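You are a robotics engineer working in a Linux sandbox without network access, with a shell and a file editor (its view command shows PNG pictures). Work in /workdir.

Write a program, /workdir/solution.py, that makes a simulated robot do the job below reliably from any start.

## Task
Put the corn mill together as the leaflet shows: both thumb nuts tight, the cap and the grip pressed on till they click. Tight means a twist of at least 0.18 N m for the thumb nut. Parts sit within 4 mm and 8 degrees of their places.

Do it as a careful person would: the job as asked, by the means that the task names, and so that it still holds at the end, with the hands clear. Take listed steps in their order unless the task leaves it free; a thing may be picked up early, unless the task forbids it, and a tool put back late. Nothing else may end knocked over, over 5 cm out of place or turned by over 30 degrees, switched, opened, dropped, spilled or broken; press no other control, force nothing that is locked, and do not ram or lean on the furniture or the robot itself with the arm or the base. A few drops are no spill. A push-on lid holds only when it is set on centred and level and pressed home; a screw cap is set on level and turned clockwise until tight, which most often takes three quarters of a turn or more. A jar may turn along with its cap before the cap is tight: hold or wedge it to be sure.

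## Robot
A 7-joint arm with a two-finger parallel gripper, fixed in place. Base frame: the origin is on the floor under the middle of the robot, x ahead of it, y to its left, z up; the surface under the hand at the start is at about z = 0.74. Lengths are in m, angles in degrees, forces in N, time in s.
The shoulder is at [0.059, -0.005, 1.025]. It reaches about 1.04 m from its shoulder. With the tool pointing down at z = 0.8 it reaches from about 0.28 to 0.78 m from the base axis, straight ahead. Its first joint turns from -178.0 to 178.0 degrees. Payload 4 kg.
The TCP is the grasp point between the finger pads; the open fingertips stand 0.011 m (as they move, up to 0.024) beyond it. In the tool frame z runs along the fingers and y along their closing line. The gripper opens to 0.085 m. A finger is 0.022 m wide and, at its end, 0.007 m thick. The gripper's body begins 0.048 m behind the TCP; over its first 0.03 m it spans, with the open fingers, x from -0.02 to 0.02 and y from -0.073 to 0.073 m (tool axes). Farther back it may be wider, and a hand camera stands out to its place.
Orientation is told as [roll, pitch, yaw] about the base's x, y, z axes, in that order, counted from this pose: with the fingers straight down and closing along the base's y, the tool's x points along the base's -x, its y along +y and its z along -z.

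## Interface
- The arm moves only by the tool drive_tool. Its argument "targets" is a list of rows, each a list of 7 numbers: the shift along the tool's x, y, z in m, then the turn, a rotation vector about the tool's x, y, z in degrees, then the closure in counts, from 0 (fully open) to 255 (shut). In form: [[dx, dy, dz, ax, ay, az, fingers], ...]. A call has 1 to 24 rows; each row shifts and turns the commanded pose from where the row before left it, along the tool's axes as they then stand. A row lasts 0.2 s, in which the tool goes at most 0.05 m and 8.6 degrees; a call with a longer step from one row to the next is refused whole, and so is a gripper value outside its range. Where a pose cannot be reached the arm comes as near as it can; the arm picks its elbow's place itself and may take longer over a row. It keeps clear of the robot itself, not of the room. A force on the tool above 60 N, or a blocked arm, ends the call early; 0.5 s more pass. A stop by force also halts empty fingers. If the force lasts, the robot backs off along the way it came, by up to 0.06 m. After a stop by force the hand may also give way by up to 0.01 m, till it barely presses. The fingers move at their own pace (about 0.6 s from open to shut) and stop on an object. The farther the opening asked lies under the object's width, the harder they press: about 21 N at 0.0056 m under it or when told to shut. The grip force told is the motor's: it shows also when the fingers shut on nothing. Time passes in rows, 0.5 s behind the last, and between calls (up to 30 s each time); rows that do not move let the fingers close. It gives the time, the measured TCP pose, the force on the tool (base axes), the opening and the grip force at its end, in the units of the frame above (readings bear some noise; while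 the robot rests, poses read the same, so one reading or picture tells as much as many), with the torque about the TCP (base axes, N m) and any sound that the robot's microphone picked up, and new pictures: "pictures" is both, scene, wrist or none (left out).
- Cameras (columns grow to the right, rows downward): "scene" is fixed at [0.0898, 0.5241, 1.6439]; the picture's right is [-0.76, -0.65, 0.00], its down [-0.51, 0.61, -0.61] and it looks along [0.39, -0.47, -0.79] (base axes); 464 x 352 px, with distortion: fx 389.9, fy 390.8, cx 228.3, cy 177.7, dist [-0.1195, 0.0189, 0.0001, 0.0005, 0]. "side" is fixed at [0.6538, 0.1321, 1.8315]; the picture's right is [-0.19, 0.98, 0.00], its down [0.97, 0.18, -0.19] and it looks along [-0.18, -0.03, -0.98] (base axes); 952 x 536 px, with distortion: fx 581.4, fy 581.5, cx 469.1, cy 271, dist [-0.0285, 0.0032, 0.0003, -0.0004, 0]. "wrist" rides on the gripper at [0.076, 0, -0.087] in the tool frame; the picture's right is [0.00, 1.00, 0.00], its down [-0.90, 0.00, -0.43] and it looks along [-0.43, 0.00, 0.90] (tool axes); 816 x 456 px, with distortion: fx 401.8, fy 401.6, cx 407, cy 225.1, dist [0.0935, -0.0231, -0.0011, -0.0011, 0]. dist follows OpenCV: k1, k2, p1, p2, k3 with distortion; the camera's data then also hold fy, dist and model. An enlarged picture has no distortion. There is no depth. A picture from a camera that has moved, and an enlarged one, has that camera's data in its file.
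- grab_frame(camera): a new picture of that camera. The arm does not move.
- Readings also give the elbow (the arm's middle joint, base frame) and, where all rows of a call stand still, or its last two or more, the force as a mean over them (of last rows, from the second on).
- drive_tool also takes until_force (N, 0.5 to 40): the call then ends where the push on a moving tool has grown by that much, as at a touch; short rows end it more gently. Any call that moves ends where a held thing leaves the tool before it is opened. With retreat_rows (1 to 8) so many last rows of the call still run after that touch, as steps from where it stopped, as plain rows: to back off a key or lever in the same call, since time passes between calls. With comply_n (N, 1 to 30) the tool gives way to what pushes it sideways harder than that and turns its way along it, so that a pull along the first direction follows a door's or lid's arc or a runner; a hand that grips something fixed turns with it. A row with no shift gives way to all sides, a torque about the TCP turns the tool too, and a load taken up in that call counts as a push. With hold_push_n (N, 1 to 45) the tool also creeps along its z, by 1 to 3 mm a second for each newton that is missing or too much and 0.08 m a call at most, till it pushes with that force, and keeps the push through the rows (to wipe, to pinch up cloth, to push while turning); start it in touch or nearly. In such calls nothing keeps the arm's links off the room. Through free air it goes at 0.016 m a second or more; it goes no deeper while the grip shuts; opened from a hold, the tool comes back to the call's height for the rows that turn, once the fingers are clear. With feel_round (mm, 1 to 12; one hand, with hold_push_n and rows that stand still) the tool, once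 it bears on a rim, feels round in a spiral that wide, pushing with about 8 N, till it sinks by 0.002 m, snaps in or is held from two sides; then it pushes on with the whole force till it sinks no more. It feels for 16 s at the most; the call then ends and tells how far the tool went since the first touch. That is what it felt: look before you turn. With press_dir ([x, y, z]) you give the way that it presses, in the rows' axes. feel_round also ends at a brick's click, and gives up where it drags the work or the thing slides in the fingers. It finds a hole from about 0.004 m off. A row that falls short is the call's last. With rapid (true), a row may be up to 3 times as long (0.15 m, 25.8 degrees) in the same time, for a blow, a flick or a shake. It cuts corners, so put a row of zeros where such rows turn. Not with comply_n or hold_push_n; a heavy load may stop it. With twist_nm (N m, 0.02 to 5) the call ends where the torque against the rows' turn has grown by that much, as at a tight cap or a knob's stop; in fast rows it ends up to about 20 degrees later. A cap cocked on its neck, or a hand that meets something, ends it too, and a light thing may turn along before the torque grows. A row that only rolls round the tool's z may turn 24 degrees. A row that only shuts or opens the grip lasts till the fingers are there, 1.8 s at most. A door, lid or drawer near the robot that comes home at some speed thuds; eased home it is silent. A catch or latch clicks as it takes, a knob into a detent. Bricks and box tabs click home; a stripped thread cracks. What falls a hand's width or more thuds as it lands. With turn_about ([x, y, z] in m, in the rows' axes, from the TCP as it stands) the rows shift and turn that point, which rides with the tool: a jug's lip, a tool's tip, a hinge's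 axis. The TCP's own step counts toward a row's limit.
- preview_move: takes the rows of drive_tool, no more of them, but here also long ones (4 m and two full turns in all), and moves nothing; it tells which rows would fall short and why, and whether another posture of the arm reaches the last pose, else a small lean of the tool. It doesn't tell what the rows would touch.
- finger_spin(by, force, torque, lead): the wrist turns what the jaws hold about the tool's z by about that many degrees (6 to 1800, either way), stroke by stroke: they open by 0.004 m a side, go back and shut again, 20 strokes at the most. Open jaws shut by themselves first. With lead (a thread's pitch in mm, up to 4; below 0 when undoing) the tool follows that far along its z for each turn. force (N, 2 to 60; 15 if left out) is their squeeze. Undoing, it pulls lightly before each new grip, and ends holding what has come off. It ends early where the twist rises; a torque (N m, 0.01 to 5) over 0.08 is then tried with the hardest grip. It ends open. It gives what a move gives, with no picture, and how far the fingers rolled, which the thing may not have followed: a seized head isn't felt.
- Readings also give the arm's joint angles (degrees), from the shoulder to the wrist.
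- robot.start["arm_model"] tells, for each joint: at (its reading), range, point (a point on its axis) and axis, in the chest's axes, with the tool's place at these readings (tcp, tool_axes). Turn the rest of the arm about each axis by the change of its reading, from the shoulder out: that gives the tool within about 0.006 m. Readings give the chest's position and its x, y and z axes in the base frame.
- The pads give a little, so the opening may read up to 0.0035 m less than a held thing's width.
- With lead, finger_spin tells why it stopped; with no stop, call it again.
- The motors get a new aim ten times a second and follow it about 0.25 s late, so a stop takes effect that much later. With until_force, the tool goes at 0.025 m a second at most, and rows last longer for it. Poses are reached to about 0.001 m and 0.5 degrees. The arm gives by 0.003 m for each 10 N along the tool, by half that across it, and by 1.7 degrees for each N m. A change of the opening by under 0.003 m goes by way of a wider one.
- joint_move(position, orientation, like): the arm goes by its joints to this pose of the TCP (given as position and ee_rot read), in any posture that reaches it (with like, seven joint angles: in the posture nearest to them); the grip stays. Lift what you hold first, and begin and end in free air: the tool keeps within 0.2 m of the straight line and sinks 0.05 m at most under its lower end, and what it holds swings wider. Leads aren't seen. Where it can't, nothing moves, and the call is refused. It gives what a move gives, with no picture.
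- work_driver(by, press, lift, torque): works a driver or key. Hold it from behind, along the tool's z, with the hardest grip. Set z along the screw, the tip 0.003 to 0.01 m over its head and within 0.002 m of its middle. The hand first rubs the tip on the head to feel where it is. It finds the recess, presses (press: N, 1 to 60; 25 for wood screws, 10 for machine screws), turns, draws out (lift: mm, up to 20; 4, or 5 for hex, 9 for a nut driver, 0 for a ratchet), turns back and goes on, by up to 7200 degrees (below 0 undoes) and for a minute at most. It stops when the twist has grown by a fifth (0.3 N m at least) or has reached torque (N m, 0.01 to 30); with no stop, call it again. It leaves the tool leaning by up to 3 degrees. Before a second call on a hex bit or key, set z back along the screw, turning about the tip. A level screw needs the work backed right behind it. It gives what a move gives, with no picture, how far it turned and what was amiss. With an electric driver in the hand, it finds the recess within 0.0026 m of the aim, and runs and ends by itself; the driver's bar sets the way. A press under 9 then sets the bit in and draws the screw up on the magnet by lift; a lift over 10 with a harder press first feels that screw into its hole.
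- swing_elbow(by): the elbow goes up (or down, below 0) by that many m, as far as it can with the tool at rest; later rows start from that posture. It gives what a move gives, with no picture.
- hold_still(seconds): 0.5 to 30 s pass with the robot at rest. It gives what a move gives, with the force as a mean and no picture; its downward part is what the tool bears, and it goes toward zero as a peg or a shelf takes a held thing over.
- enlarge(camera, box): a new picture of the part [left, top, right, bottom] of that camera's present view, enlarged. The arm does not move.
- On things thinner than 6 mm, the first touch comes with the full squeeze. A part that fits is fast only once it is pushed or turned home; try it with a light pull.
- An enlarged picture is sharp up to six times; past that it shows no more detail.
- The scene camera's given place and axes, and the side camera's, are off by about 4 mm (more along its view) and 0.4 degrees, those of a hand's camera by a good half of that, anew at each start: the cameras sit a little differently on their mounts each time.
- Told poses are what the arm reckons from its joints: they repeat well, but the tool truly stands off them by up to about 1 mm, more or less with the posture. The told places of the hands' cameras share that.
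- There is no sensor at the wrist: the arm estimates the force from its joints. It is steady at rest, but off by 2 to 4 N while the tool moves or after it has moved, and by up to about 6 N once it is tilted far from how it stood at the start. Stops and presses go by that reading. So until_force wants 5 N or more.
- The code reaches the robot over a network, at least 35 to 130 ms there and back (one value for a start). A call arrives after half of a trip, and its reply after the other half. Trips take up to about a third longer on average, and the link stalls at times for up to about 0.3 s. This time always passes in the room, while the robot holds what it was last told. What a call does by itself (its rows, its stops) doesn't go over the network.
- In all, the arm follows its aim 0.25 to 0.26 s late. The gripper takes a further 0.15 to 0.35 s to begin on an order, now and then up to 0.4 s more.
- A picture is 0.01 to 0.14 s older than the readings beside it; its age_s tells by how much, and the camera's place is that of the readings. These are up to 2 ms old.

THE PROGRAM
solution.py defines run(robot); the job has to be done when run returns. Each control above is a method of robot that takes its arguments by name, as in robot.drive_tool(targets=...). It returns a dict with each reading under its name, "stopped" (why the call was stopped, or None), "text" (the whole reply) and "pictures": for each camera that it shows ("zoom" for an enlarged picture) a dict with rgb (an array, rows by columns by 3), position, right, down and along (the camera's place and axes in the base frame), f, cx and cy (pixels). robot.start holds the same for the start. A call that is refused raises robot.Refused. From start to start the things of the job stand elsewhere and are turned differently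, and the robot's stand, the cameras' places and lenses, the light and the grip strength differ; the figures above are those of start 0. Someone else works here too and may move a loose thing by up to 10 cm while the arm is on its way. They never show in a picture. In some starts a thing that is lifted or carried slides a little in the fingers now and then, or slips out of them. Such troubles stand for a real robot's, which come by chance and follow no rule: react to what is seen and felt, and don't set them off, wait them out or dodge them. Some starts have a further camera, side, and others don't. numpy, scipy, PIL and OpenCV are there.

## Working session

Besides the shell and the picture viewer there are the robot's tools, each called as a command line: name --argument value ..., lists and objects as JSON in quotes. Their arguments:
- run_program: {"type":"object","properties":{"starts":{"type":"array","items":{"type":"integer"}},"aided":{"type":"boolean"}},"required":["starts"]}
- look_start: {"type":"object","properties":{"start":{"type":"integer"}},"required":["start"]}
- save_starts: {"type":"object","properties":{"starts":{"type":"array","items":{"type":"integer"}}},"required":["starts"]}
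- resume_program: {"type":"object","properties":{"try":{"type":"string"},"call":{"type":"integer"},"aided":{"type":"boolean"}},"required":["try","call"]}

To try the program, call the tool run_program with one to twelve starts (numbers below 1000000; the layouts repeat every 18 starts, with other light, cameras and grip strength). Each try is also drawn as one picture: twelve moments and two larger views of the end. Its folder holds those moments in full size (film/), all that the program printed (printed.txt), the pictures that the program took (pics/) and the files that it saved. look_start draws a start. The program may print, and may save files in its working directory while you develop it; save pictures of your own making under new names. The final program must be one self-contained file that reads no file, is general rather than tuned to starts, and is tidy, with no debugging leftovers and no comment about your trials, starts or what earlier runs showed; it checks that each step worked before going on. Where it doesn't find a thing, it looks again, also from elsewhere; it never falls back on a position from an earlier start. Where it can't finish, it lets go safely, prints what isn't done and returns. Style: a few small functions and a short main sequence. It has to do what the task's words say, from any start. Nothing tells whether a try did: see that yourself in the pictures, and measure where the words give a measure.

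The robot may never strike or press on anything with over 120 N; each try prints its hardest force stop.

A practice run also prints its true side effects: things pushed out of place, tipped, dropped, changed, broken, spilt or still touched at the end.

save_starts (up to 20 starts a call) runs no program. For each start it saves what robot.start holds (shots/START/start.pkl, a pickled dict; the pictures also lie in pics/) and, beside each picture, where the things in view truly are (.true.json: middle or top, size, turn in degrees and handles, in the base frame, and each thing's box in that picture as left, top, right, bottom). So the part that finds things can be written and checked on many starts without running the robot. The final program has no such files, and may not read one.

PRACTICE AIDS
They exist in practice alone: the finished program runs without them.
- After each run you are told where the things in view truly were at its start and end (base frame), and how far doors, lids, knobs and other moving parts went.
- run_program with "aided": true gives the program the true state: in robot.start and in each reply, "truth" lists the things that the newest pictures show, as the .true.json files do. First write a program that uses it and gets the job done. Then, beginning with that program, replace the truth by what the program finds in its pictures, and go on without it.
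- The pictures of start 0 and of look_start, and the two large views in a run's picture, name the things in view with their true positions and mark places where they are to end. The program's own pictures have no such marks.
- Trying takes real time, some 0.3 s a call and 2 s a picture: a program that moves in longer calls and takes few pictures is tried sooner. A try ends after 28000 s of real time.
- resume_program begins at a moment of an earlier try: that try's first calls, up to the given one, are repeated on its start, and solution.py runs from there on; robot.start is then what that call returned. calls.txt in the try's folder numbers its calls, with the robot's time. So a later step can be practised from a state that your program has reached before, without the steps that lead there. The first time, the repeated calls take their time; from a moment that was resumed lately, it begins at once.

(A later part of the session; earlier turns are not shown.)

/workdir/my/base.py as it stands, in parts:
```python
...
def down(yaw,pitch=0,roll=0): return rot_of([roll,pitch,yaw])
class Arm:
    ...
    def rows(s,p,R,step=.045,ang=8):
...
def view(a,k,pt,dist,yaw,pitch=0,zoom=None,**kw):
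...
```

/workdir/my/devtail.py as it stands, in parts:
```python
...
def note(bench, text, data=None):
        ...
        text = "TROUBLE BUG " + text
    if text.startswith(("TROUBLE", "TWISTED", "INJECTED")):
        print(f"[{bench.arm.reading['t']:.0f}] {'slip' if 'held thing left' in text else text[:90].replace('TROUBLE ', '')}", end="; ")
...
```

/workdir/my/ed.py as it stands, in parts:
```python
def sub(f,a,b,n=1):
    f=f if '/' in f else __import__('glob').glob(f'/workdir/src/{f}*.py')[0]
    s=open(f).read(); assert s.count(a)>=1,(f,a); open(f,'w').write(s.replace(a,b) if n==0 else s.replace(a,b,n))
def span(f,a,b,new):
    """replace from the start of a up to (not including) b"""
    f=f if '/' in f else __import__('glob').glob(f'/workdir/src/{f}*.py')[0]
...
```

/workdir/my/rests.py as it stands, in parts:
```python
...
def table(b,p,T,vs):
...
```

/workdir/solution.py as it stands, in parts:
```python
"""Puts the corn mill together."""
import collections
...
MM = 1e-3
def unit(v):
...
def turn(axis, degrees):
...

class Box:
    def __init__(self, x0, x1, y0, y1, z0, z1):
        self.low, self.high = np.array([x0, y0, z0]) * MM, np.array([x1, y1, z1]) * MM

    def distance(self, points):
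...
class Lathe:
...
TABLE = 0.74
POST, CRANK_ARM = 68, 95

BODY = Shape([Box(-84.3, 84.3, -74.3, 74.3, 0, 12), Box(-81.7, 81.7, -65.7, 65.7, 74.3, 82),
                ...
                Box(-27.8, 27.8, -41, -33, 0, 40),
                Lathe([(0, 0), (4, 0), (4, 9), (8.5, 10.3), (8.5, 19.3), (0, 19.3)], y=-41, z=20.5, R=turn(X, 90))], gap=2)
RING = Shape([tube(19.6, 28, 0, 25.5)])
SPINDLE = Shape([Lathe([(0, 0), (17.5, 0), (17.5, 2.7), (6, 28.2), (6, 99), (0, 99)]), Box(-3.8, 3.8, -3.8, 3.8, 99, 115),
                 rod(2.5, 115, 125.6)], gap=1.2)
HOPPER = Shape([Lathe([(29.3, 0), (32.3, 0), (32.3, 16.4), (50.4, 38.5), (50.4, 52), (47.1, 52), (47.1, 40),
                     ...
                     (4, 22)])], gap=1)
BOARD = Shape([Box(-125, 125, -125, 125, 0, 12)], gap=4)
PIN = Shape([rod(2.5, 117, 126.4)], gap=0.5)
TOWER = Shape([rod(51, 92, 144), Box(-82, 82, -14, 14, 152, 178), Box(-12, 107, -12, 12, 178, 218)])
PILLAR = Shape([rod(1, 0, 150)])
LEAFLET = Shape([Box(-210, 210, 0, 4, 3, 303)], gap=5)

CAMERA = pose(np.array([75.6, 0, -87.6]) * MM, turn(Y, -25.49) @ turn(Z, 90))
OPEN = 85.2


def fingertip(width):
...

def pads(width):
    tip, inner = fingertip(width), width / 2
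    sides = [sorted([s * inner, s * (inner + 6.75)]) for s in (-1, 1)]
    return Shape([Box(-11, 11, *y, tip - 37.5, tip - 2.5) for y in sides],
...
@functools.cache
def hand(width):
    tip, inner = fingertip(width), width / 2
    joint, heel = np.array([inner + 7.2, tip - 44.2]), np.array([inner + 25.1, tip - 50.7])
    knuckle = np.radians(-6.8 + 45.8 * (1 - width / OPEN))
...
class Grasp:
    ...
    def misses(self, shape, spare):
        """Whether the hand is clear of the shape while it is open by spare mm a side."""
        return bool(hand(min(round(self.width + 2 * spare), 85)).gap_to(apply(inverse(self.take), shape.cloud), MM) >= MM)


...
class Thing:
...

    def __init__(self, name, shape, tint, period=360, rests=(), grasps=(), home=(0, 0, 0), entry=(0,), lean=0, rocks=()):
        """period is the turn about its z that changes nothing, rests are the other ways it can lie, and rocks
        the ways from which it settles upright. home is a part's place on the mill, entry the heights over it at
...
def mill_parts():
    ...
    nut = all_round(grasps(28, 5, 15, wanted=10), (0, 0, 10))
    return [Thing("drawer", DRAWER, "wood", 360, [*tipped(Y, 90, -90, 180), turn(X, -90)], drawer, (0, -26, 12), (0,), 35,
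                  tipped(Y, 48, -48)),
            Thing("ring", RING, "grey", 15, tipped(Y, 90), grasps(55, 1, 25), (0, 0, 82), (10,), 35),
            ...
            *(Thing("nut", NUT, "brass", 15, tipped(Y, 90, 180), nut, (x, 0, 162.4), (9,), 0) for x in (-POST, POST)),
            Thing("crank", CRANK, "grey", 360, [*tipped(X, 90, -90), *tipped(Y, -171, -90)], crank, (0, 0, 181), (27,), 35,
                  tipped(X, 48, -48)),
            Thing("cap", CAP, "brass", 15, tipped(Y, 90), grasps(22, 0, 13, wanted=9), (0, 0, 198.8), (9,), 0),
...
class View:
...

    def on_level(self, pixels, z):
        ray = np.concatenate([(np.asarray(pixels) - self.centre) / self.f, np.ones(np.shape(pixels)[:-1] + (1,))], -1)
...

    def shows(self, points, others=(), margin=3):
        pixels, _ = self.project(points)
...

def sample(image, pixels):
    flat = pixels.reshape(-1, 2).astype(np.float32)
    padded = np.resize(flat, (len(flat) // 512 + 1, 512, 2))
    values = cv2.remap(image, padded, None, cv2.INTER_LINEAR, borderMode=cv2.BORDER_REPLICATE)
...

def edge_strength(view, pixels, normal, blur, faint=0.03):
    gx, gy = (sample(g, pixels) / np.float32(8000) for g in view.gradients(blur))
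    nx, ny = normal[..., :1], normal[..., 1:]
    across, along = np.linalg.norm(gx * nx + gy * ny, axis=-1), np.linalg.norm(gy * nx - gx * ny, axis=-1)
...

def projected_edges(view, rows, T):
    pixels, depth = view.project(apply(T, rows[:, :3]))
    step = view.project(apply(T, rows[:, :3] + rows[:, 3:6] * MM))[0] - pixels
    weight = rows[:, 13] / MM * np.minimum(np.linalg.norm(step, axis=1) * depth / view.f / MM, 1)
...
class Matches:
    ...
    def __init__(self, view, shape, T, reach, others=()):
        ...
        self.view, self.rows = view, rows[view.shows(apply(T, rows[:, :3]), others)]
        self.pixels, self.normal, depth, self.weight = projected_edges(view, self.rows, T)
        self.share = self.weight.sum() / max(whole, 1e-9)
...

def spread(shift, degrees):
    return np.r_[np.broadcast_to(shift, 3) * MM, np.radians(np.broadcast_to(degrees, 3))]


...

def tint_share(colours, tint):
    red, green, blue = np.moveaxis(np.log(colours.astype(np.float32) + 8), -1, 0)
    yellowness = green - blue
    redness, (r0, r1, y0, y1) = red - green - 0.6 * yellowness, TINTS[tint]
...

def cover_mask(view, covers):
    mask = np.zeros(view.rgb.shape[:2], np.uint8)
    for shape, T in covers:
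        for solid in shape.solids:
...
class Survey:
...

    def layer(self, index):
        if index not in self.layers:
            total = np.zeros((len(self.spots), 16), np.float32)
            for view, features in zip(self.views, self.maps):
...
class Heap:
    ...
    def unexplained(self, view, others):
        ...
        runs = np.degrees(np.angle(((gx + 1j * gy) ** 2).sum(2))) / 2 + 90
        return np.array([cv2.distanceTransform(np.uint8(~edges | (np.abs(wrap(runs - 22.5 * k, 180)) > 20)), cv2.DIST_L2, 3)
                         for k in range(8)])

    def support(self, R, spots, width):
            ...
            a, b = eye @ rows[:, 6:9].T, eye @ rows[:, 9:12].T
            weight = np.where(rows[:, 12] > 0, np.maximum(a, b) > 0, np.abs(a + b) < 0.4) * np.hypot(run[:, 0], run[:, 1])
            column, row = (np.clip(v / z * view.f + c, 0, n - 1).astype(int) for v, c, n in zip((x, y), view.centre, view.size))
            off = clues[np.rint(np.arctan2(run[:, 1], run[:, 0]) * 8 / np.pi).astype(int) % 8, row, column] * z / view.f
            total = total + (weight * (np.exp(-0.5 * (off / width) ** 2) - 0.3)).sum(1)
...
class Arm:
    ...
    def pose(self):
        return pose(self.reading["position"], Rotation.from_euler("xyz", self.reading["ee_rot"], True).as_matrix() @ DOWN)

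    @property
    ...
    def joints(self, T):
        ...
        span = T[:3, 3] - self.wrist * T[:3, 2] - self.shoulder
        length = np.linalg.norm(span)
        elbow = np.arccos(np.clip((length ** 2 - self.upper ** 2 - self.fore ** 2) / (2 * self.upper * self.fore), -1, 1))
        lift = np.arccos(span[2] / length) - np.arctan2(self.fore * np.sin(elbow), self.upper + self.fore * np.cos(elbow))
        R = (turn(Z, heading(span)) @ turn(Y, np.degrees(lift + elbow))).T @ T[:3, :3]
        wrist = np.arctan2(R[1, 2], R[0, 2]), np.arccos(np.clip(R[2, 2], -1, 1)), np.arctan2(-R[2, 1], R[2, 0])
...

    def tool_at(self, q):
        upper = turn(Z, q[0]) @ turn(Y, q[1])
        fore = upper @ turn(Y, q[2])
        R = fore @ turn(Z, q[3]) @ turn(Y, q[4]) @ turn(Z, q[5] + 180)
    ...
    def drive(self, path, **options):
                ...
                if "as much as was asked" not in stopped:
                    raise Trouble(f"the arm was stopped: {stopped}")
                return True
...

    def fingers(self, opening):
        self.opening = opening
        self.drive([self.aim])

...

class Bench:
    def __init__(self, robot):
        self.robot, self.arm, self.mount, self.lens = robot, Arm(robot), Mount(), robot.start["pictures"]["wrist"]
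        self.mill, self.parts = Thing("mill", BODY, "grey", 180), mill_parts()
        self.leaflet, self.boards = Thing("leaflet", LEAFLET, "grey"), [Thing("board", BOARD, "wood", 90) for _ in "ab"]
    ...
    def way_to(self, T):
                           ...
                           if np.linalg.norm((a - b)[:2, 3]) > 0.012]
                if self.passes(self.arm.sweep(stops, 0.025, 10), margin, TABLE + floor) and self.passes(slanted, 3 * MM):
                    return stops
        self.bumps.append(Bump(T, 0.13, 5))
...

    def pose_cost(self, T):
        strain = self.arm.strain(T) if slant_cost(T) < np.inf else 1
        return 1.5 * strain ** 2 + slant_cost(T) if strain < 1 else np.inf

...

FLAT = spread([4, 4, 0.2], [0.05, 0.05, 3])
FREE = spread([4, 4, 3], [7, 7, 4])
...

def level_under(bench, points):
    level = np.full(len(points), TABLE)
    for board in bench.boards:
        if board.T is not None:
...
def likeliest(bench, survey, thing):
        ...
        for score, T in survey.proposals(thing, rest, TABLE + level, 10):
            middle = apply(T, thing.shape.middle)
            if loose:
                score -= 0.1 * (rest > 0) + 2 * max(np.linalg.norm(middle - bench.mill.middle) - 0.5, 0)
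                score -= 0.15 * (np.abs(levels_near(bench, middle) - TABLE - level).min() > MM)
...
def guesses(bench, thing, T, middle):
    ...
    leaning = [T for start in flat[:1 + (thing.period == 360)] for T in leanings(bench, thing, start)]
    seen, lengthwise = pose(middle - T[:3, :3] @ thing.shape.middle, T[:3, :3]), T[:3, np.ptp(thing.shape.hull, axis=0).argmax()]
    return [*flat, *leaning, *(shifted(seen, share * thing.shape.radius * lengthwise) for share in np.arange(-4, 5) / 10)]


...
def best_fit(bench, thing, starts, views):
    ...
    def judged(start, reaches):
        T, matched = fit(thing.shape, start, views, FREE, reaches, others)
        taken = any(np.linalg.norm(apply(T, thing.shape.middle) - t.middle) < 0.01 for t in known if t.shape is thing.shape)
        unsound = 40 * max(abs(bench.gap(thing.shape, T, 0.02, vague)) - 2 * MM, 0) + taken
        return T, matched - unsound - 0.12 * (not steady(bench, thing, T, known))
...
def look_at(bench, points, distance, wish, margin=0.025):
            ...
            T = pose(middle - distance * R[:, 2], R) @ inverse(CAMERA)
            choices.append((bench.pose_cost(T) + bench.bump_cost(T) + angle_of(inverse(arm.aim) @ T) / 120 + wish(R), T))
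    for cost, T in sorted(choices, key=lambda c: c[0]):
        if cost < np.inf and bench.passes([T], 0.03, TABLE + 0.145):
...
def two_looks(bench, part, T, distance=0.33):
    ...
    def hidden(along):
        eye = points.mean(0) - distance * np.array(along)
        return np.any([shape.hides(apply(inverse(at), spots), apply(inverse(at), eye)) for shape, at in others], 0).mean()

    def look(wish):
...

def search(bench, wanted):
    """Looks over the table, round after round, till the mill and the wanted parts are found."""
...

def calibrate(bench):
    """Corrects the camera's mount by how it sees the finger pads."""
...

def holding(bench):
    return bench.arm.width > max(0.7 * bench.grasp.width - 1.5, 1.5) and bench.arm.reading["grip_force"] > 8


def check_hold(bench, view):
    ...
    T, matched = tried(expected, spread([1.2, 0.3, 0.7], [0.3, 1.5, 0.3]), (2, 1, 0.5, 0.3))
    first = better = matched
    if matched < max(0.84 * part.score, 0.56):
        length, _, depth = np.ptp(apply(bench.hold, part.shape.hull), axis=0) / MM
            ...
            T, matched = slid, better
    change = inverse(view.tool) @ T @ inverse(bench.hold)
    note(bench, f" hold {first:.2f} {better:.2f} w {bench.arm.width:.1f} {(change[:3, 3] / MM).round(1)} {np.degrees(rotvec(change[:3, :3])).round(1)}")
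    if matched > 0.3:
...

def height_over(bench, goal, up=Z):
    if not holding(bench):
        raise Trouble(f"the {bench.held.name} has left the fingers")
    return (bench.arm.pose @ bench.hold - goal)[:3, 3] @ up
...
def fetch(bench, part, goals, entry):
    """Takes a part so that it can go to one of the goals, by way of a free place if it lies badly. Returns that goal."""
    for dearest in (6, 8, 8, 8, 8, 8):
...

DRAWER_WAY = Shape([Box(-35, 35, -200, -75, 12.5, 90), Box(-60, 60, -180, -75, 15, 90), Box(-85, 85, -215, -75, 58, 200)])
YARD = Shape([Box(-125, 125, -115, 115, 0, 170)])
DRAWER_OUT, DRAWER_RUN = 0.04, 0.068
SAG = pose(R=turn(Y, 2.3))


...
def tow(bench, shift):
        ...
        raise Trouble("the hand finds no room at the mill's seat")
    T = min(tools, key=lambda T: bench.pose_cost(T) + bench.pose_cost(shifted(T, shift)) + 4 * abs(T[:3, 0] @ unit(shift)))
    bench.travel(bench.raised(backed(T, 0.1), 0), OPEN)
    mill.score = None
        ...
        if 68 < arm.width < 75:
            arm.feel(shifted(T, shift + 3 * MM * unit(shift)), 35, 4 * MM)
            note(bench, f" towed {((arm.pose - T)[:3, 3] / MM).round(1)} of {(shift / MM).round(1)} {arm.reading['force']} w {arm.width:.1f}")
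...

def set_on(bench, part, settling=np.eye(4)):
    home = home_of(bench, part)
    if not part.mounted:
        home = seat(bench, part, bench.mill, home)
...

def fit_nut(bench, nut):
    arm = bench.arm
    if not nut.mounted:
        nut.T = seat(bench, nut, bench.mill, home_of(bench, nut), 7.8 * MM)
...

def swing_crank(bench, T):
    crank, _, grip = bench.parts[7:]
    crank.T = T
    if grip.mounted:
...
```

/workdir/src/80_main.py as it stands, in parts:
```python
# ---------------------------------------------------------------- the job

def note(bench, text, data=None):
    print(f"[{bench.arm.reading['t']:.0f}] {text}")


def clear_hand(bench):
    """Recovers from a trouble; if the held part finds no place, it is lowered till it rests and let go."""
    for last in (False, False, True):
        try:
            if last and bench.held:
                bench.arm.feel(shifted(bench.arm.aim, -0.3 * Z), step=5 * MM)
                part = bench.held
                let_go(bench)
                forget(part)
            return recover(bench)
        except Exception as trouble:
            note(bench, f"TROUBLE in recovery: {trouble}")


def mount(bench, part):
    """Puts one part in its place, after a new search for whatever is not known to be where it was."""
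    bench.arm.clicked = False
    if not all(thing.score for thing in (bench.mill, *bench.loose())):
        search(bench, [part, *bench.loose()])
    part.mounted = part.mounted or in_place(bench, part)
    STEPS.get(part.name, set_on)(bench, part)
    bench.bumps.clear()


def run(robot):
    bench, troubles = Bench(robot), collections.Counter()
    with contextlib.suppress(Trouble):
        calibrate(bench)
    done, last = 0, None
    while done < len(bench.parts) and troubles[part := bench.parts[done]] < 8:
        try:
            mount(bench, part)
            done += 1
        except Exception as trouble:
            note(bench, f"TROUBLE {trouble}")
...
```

```bash
cd /workdir; cat > /tmp/e.py <<'E'
import sys; sys.path.insert(0,'my')
from ed import *
sub('00','"""Puts the corn mill together."""','''"""Puts the corn mill together: drawer, burr ring, spindle, hopper, bar, two thumb nuts, crank, cap and grip.

Every thing has a model of simple solids, which is fitted to the edges in the hand camera's pictures. The same
models serve to choose grasps and free ways. A part is looked at before it is taken and again in the fingers, lowered
by feel, and checked in its place by a picture, a click or a twist. After a trouble the hand gets clear, whatever is
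in doubt is searched for anew, and the step is tried again. Lengths are in m unless marked, angles in degrees.
"""''')
sub('60','    first = better = matched\n','    first = better = matched  # dev\n')
sub('60','    change = inverse(view.tool) @ T @ inverse(bench.hold)\n','    change = inverse(view.tool) @ T @ inverse(bench.hold)  # dev\n')
open('src/80_main.py','w').write('''# ---------------------------------------------------------------- the job

TRIES = 8


def clear_hand(bench):
    """Gets the hand empty and clear; a held part that finds no place is lowered till it rests, and let go."""
    for last in (False, False, True):
        try:
            if last and (part := bench.held):
                bench.arm.feel(shifted(bench.arm.aim, -0.3 * Z), step=5 * MM)
                let_go(bench)
                forget(part)
            return recover(bench)
        except Exception as trouble:
            note(bench, f"TROUBLE in recovery: {trouble}")
            print(f"Clearing the hand: {trouble}.")


def mount(bench, part):
    """Puts one part in its place, after a new search for whatever is not known to be where it was."""
    bench.arm.clicked = False
    if not all(thing.score for thing in (bench.mill, *bench.loose())):
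        search(bench, [part, *bench.loose()])
    part.mounted = part.mounted or in_place(bench, part)
    STEPS.get(part.name, set_on)(bench, part)
    bench.bumps.clear()


def run(robot):
    bench, troubles, done = Bench(robot), collections.Counter(), 0
    with contextlib.suppress(Trouble):
        calibrate(bench)
    while done < len(bench.parts) and troubles[part := bench.parts[done]] < TRIES:
        try:
            mount(bench, part)
            done += 1
        except Exception as trouble:
            note(bench, f"TROUBLE {trouble}")
            print(f"Mounting the {part.name}: {trouble}.")
            troubles[part] += 1
            clear_hand(bench)
            if part.name == "hopper":
                done -= 1  # The spindle stands free till the hopper is on, so it is checked again.
    clear_hand(bench)
    left = ", ".join(part.name for part in bench.parts[done:])
    print(f"Not done: {left}." if left else "The mill is put together.")
''')
sub('40','''raise Trouble(f"the arm was stopped: {stopped}")''','''raise Trouble(stopped.split(";")[0])''')
s=open('my/devtail.py').read()
s=s.replace('''    if text.startswith(("TROUBLE", "TWISTED", "INJECTED")):''','''    if text.startswith(("TROUBLE BUG", "TWISTED", "INJECTED")):''')
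open('my/devtail.py','w').write(s)
E
python3 /tmp/e.py
cat > my/final.py <<'E'
# builds the deliverable: the sources without the development notes
import glob,re
parts=[]
for f in sorted(glob.glob('/workdir/src/[0-8]*.py')):
    lines=[l for l in open(f).read().split('\n') if not re.match(r'\s*note\(',l) and not l.endswith('# dev')]
    parts.append('\n'.join(lines).strip('\n'))
s='\n\n\n'.join(parts)+'\n'
open('/workdir/solution.py','w').write(s); compile(s,'solution.py','exec')
for i,l in enumerate(s.split('\n'),1):
    if len(l)>120: print(i,len(l),l.strip()[:70])
print(s.count('\n'),'lines')
E
python3 my/final.py; python3 -m pyflakes solution.py 2>&1 | head; python3 -m pycodestyle --version 2>&1 | head -1; grep -n "note\|print(\|open(\|pickle\|# [A-Za-z]" solution.py | cut -c1-150
```

```text
274 123 Lathe([(0, 0), (4, 0), (4, 9), (8.5, 10.3), (8.5, 19.3), (0, 19.3)], y
276 122 SPINDLE = Shape([Lathe([(0, 0), (17.5, 0), (17.5, 2.7), (6, 28.2), (6,
337 122 return bool(hand(min(round(self.width + 2 * spare), 85)).gap_to(apply(
398 121 def __init__(self, name, shape, tint, period=360, rests=(), grasps=(),
454 122 return [Thing("drawer", DRAWER, "wood", 360, [*tipped(Y, 90, -90, 180)
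462 123 Thing("crank", CRANK, "grey", 360, [*tipped(X, 90, -90), *tipped(Y, -1
775 124 return np.array([cv2.distanceTransform(np.uint8(~edges | (np.abs(wrap(
786 122 weight = np.where(rows[:, 12] > 0, np.maximum(a, b) > 0, np.abs(a + b)
787 128 column, row = (np.clip(v / z * view.f + c, 0, n - 1).astype(int) for v
796 121 R = (Rotation.from_rotvec(luck.uniform(0, 2 * np.pi, (count, 1)) * Z) 
856 122 return pose(self.reading["position"], Rotation.from_euler("xyz", self.
870 122 elbow = np.arccos(np.clip((length ** 2 - self.upper ** 2 - self.fore *
871 122 lift = np.arccos(span[2] / length) - np.arctan2(self.fore * np.sin(elb
1085 121 if self.passes(self.arm.sweep(stops, 0.025, 10), margin, TABLE + floor
1309 129 seen, lengthwise = pose(middle - T[:3, :3] @ thing.shape.middle, T[:3,
1310 122 return [*flat, *leaning, *(shifted(seen, share * thing.shape.radius * 
1342 124 taken = any(np.linalg.norm(apply(T, thing.shape.middle) - t.middle) < 
1371 121 choices.append((bench.pose_cost(T) + bench.bump_cost(T) + angle_of(inv
1387 122 return np.any([shape.hides(apply(inverse(at), spots), apply(inverse(at
1736 121 """Takes a part so that it can go to one of the goals, by way of a fre
1766 122 DRAWER_WAY = Shape([Box(-35, 35, -200, -75, 12.5, 90), Box(-60, 60, -1
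1829 123 T = min(tools, key=lambda T: bench.pose_cost(T) + bench.pose_cost(shif
2160 lines
python3.13: No module named pyflakes
python3.13: No module named pycodestyle
624:# For each tint, the ranges of its redness and its yellowness.
1220:# Rounds of pictures from above: azimuths, and the camera's distance from the shoulder and its height.
2131:            print(f"Clearing the hand: {trouble}.")
2153:            print(f"Mounting the {part.name}: {trouble}.")
2157:                done -= 1  # The spindle stands free till the hopper is on, so it is checked again.
2160:    print(f"Not done: {left}." if left else "The mill is put together.")
```

```bash
cd /workdir; cat > /tmp/e.py <<'E'
import sys; sys.path.insert(0,'my')
from ed import *
sub('20','''POST, CRANK_ARM = 68, 95
''','''POST, CRANK_ARM = 68, 95  # From the mill's axis to a post, and to the crank's pin (mm).
''')
sub('20','''y=-41, z=20.5, R=turn(X, 90))], gap=2)''','''y=-41, z=20.5, R=turn(X, 90))],
               gap=2)''')
sub('20','''SPINDLE = Shape([Lathe([(0, 0), (17.5, 0), (17.5, 2.7), (6, 28.2), (6, 99), (0, 99)]), Box(-3.8, 3.8, -3.8, 3.8, 99, 115),
                 rod(2.5, 115, 125.6)], gap=1.2)''','''SPINDLE = Shape([Lathe([(0, 0), (17.5, 0), (17.5, 2.7), (6, 28.2), (6, 99), (0, 99)]),
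                 Box(-3.8, 3.8, -3.8, 3.8, 99, 115), rod(2.5, 115, 125.6)], gap=1.2)''')
span('20','BOARD = Shape','CAMERA = pose','''BOARD = Shape([Box(-125, 125, -125, 125, 0, 12)], gap=4)
LEAFLET = Shape([Box(-210, 210, 0, 4, 3, 303)], gap=5)

# The spindle's tip, the room that the finished mill takes over its body, and a mark for a spot on the table.
PIN = Shape([rod(2.5, 117, 126.4)], gap=0.5)
TOWER = Shape([rod(51, 92, 144), Box(-82, 82, -14, 14, 152, 178), Box(-12, 107, -12, 12, 178, 218)])
PILLAR = Shape([rod(1, 0, 150)])

# The hand camera's place in the tool frame, and the widest opening of the fingers (mm).
''')
sub('20','''def pads(width):
''','''def pads(width):
    """The finger pads at this opening (mm), as the hand camera sees them."""
''')
sub('20','''def hand(width):
''','''def hand(width):
    """The gripper at this opening (mm), with the wrist and the camera."""
''')
sub('20','''        return bool(hand(min(round(self.width + 2 * spare), 85)).gap_to(apply(inverse(self.take), shape.cloud), MM) >= MM)
''','''        opened = hand(min(round(self.width + 2 * spare), 85))
        return bool(opened.gap_to(apply(inverse(self.take), shape.cloud), MM) >= MM)
''')
sub('20','''entry=(0,), lean=0, rocks=()):''','''entry=(0,), lean=0,
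                 rocks=()):''')
sub('20','''drawer, (0, -26, 12), (0,), 35,
                  tipped(Y, 48, -48)),''','''drawer, (0, -26, 12),
                  (0,), 35, tipped(Y, 48, -48)),''')
sub('20','''crank, (0, 0, 181), (27,), 35,
                  tipped(X, 48, -48)),''','''crank, (0, 0, 181),
                  (27,), 35, tipped(X, 48, -48)),''')
sub('37','''        return np.array([cv2.distanceTransform(np.uint8(~edges | (np.abs(wrap(runs - 22.5 * k, 180)) > 20)), cv2.DIST_L2, 3)
                         for k in range(8)])
''','''        blanks = (~edges | (np.abs(wrap(runs - 22.5 * k, 180)) > 20) for k in range(8))
        return np.array([cv2.distanceTransform(np.uint8(blank), cv2.DIST_L2, 3) for blank in blanks])
''')
sub('37','''            weight = np.where(rows[:, 12] > 0, np.maximum(a, b) > 0, np.abs(a + b) < 0.4) * np.hypot(run[:, 0], run[:, 1])
            column, row = (np.clip(v / z * view.f + c, 0, n - 1).astype(int) for v, c, n in zip((x, y), view.centre, view.size))
''','''            shown = np.where(rows[:, 12] > 0, np.maximum(a, b) > 0, np.abs(a + b) < 0.4)
            weight = shown * np.hypot(run[:, 0], run[:, 1])
            column, row = (np.clip(v / z * view.f + centre, 0, size - 1).astype(int)
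                           for v, centre, size in zip((x, y), view.centre, view.size))
''')
sub('37','''        R = (Rotation.from_rotvec(luck.uniform(0, 2 * np.pi, (count, 1)) * Z) * Rotation.from_rotvec(tips)).as_matrix() \\
            @ luck.choice([np.eye(3), *self.part.rests], count)
''','''        yaws = Rotation.from_rotvec(luck.uniform(0, 2 * np.pi, (count, 1)) * Z)
        R = (yaws * Rotation.from_rotvec(tips)).as_matrix() @ luck.choice([np.eye(3), *self.part.rests], count)
''')
sub('40','''        return pose(self.reading["position"], Rotation.from_euler("xyz", self.reading["ee_rot"], True).as_matrix() @ DOWN)
''','''        R = Rotation.from_euler("xyz", self.reading["ee_rot"], True).as_matrix()
        return pose(self.reading["position"], R @ DOWN)
''')
sub('40','''        length = np.linalg.norm(span)
        elbow = np.arccos(np.clip((length ** 2 - self.upper ** 2 - self.fore ** 2) / (2 * self.upper * self.fore), -1, 1))
        lift = np.arccos(span[2] / length) - np.arctan2(self.fore * np.sin(elbow), self.upper + self.fore * np.cos(elbow))
''','''        length, upper, fore = np.linalg.norm(span), self.upper, self.fore
        elbow = np.arccos(np.clip((length ** 2 - upper ** 2 - fore ** 2) / (2 * upper * fore), -1, 1))
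        lift = np.arccos(span[2] / length) - np.arctan2(fore * np.sin(elbow), upper + fore * np.cos(elbow))
''')
sub('40','''    def tool_at(self, q):
''','''    def tool_at(self, q):
        """The tool's pose for six such angles."""
''')
sub('40','''    def fingers(self, opening):
''','''    def fingers(self, opening):
        """Takes the fingers to an opening (mm); zero grips."""
''')
sub('50','''                if self.passes(self.arm.sweep(stops, 0.025, 10), margin, TABLE + floor) and self.passes(slanted, 3 * MM):
''','''                swept = self.arm.sweep(stops, 0.025, 10)
                if self.passes(swept, margin, TABLE + floor) and self.passes(slanted, 3 * MM):
''')
sub('50','''class Bench:
''','''class Bench:
    """What is known of the things on the table; held is the part in the fingers, and hold its pose in the tool frame."""

''')
sub('50','''"""What is known of the things on the table; held is the part in the fingers, and hold its pose in the tool frame."""''','''"""What is known of the things on the table; held is the part in the fingers, and hold its pose in them."""''')
sub('50','''    def pose_cost(self, T):
''','''    def pose_cost(self, T):
        """The cost of a tool pose by its slant and the arm's strain; endless if out of reach."""
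''')
sub('55','''    seen, lengthwise = pose(middle - T[:3, :3] @ thing.shape.middle, T[:3, :3]), T[:3, np.ptp(thing.shape.hull, axis=0).argmax()]
    return [*flat, *leaning, *(shifted(seen, share * thing.shape.radius * lengthwise) for share in np.arange(-4, 5) / 10)]
''','''    seen = pose(middle - T[:3, :3] @ thing.shape.middle, T[:3, :3])
    lengthwise = thing.shape.radius * T[:3, np.ptp(thing.shape.hull, axis=0).argmax()]
    return [*flat, *leaning, *(shifted(seen, share * lengthwise) for share in np.linspace(-0.4, 0.4, 9))]
''')
sub('55','''        taken = any(np.linalg.norm(apply(T, thing.shape.middle) - t.middle) < 0.01 for t in known if t.shape is thing.shape)
''','''        middle = apply(T, thing.shape.middle)
        taken = any(np.linalg.norm(middle - t.middle) < 0.01 for t in known if t.shape is thing.shape)
''')
sub('55','''            choices.append((bench.pose_cost(T) + bench.bump_cost(T) + angle_of(inverse(arm.aim) @ T) / 120 + wish(R), T))
''','''            effort = bench.pose_cost(T) + bench.bump_cost(T) + angle_of(inverse(arm.aim) @ T) / 120
            choices.append((effort + wish(R), T))
''')
sub('55','''        return np.any([shape.hides(apply(inverse(at), spots), apply(inverse(at), eye)) for shape, at in others], 0).mean()
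''','''        behind = [shape.hides(apply(inverse(at), spots), apply(inverse(at), eye)) for shape, at in others]
        return np.any(behind, 0).mean()
''')
sub('55','''def level_under(bench, points):
''','''def level_under(bench, points):
    """The height of the table or the board under each point."""
''')
sub('55','''FLAT = spread(''','''# How far a pose may be off when the thing is known to lie level, and when it may lie anyhow.
FLAT = spread(''')
sub('60','''"""Takes a part so that it can go to one of the goals, by way of a free place if it lies badly. Returns that goal."""''','''"""Takes a part so that it can go to one of the goals, by way of a free place if need be. Returns that goal."""''')
sub('60','''def holding(bench):
''','''def holding(bench):
    """Whether the fingers press on something about as wide as the grasp."""
''')
sub('60','''def height_over(bench, goal, up=Z):
''','''def height_over(bench, goal, up=Z):
    """How far the held part is over its goal."""
''')
sub('70','''DRAWER_WAY = Shape([Box(-35, 35, -200, -75, 12.5, 90), Box(-60, 60, -180, -75, 15, 90), Box(-85, 85, -215, -75, 58, 200)])
YARD = Shape([Box(-125, 125, -115, 115, 0, 170)])
DRAWER_OUT, DRAWER_RUN = 0.04, 0.068
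SAG = pose(R=turn(Y, 2.3))
''','''# The room that is kept free in front of the mill, and all round it.
DRAWER_WAY = Shape([Box(-35, 35, -200, -75, 12.5, 90), Box(-60, 60, -180, -75, 15, 90),
                    Box(-85, 85, -215, -75, 58, 200)])
YARD = Shape([Box(-125, 125, -115, 115, 0, 170)])
DRAWER_OUT, DRAWER_RUN = 0.04, 0.068  # The drawer is let go this far out, after being slid in by this much.
SAG = pose(R=turn(Y, 2.3))  # The crank has play on the spindle, so its end hangs down.
''')
sub('70','''    T = min(tools, key=lambda T: bench.pose_cost(T) + bench.pose_cost(shifted(T, shift)) + 4 * abs(T[:3, 0] @ unit(shift)))
''','''    way = unit(shift)
    T = min(tools, key=lambda T: bench.pose_cost(T) + bench.pose_cost(shifted(T, shift)) + 4 * abs(T[:3, 0] @ way))
''')
sub('70','shift + 3 * MM * unit(shift))','shift + 3 * MM * way)')
sub('70','''def set_on(bench, part, settling=np.eye(4)):
''','''def set_on(bench, part, settling=np.eye(4)):
    """Sets a part that just rests there in its place on the mill."""
''')
sub('70','''def fit_nut(bench, nut):
''','''def fit_nut(bench, nut):
    """Sets a thumb nut on its stud, and turns it down till it is tight."""
''')
sub('70','''def swing_crank(bench, T):
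''','''def swing_crank(bench, T):
    """Notes a new pose of the crank, which takes the grip along."""
''')
sub('30','''def sample(image, pixels):
''','''def sample(image, pixels):
    """The image's values between its pixels."""
''')
sub('30','''def edge_strength(view, pixels, normal, blur, faint=0.03):
''','''def edge_strength(view, pixels, normal, blur, faint=0.03):
    """The colour's slope along the normals, and from 0 to 1 how clearly an edge runs across them."""
''')
sub('30','''def projected_edges(view, rows, T):
''','''def projected_edges(view, rows, T):
    """The pixels, normals, depths and weights of edge rows in a picture."""
''')
sub('30','''def spread(shift, degrees):
''','''def spread(shift, degrees):
    """The expected error of a pose, from shifts in mm and turns in degrees."""
''')
sub('35','''def tint_share(colours, tint):
''','''def tint_share(colours, tint):
    """From 0 to 1, how well the colours go with a tint."""
''')
sub('35','''def cover_mask(view, covers):
''','''def cover_mask(view, covers):
    """The pixels that the posed shapes take up."""
''')
sub('35','''    def layer(self, index):
''','''    def layer(self, index):
        """For each spot of a layer, the mean features of the pixels that show it."""
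''')
sub('10','''class Box:
''','''class Box:
    """A block along the axes. Like every solid it tells the signed distance of points from its surface."""

''')
E
python3 /tmp/e.py; python3 my/final.py
cat > my/unused.py <<'E'
import ast,collections,builtins,re
s=open('/workdir/solution.py').read(); t=ast.parse(s)
words=collections.Counter(re.findall(r'\w+',s))
for n in ast.walk(t):
    if isinstance(n,(ast.FunctionDef,ast.ClassDef)) and words[n.name]<2 and n.name!='run': print('unused def',n.name)
    if isinstance(n,ast.FunctionDef):
        st={x.id for x in ast.walk(n) if isinstance(x,ast.Name) and isinstance(x.ctx,ast.Store)}|{a.arg for a in n.args.args}
        ld={x.id for x in ast.walk(n) if isinstance(x,ast.Name) and isinstance(x.ctx,ast.Load)}
        if st-ld-{'_','self'}: print('unused local',n.name,st-ld-{'_','self'})
        if n.end_lineno-n.lineno>30: print('long',n.name,n.end_lineno-n.lineno)
    if isinstance(n,ast.Attribute) and isinstance(n.ctx,ast.Store) and words[n.attr]<2: print('unused attr',n.attr)
top={x.id for n in t.body if isinstance(n,ast.Assign) for x in ast.walk(n) if isinstance(x,ast.Name) and isinstance(x.ctx,ast.Store)}
print([k for k in top if words[k]<2])
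defined={x.id for x in ast.walk(t) if isinstance(x,ast.Name) and isinstance(x.ctx,ast.Store)}|{n.name for n in ast.walk(t) if isinstance(n,(ast.FunctionDef,ast.ClassDef,ast.ExceptHandler))}|{a.arg for a in ast.walk(t) if isinstance(a,ast.arg)}|{(a.asname or a.name) for n in ast.walk(t) if isinstance(n,(ast.Import,ast.ImportFrom)) for a in n.names}
print('undefined',{x.id for x in ast.walk(t) if isinstance(x,ast.Name)}-defined-set(dir(builtins)))
E
python3 my/unused.py; python3 -c "import solution"; sed -n '/^def check_hold/,/^def hover/p' solution.py
```

```text
2200 lines
long fit 35
long search 33
unused def on_level
unused local __init__ {'depth'}
[]
undefined set()
def check_hold(bench, view):
    """Finds how the part lies in the fingers, also if it has slid or turned in them."""
    part, pinch = bench.held, view.tool @ pose((fingertip(bench.arm.width) - 6) * MM * Z)
    expected, others = view.tool @ bench.hold, bench.others()

    def tried(start, loose, reaches):
        T, matched = fit(part.shape, start, [view], loose, reaches, others, view.tool[:3, :3],
                         pivot=apply(inverse(start), pinch[:3, 3]))
        slide = (T @ inverse(expected) @ pinch - pinch)[:3, 3]
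        upward = min(slide[2], -slide @ pinch[:3, 2])
        return T, matched - 30 * max(upward - 2.5 * MM, 0)

    if not holding(bench):
        raise Trouble(f"the {part.name} has left the fingers")
    T, matched = tried(expected, spread([1.2, 0.3, 0.7], [0.3, 1.5, 0.3]), (2, 1, 0.5, 0.3))
    if matched < max(0.84 * part.score, 0.56):
        length, _, depth = np.ptp(apply(bench.hold, part.shape.hull), axis=0) / MM
        loose, steps = spread([3, 0.3, 3], [4, 6, 1]), int(length / 25) + 1
        starts = [pinch @ pose(np.array([6 * x, 0, z]) * MM, turn(Y, a)) @ inverse(pinch) @ expected
                  for x in range(-steps, steps + 1) for z in np.arange(-2, 0.5 * depth + 12, 6)
                  for a in (-20, -8, 0, 8, 20) if abs(x) < 2 or abs(a) < 10]
        rough = sorted((tried(start, loose, (3, 1.5)) for start in starts), key=lambda c: -c[1])
        slid, better = max((tried(start, loose, (1.5, 0.7, 0.4)) for start, _ in rough[:10]), key=lambda c: c[1])
        if better > matched + 0.13:
            T, matched = slid, better
    if matched > 0.3:
        bench.hold = inverse(view.tool) @ T


def hover(bench, goal, entry):
```

```bash
cd /workdir; grep -l on_level my/*.py; cat > /tmp/e.py <<'E'
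import sys; sys.path.insert(0,'my')
from ed import *
span('30','    def on_level(self','    def shows(','')
sub('30','self.pixels, self.normal, depth, self.weight = projected_edges','self.pixels, self.normal, _, self.weight = projected_edges')
span('55','def search(bench, wanted):','def calibrate','''def look_closer(bench, views, before):
    """Finds in the views what has no pose, and inspects it; before is where the mill last stood, if known."""
    locate(bench, views)
    if bench.mill.T is None:
        return
    if not bench.mill.score:
        if before is not None:
            now, bench.mill.T = bench.mill.T, before
            bench.shift_mill(min(bench.mill.alike(now), key=lambda T: angle_of(inverse(before) @ T)))
        inspect_mill(bench)
    while rough := [p for p in bench.loose() if p.T is not None and not p.score]:
        inspect(bench, min(rough, key=lambda p: np.linalg.norm(p.middle - bench.arm.aim[:3, 3])))


def search(bench, wanted):
    """Looks over the table, round after round, for the mill and the wanted parts; the first of these is needed now."""
    mill, needed, views, before = bench.mill, wanted[0], [], bench.mill.T
    for part in bench.parts:
        part.misses = []
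    for azimuths, distance, height in ROUNDS:
        for azimuth in azimuths:
            bench.go_overhead(azimuth, distance, height)
            views.append(bench.picture())
        if len(views) == len(azimuths):
            forget_moved(bench, views)
        look_closer(bench, views, before)
        if mill.score and not all(part.score for part in wanted):
            look_closer(bench, views, before)
            aside = needed.fell is not None and np.linalg.norm((needed.fell - mill.middle)[:2]) > 0.1
            for spot in [needed.fell] * bool(aside) + [mill.middle]:
                if not needed.score:
                    rummage(bench, needed, spot)
        if all(thing.score for thing in (mill, *wanted)):
            return
    for thing in (mill, needed):
        if not thing.score:
            raise Trouble(f"the {thing.name} is not to be found")


''')
E
python3 /tmp/e.py; python3 my/final.py; python3 my/unused.py; python3 -c "import solution"; cp -r src my/src_032; cp solution.py my/final_032.py
```

```text
my/sol_015.py
my/sol_019.py
my/t5.py
2198 lines
long fit 35
[]
undefined set()
```

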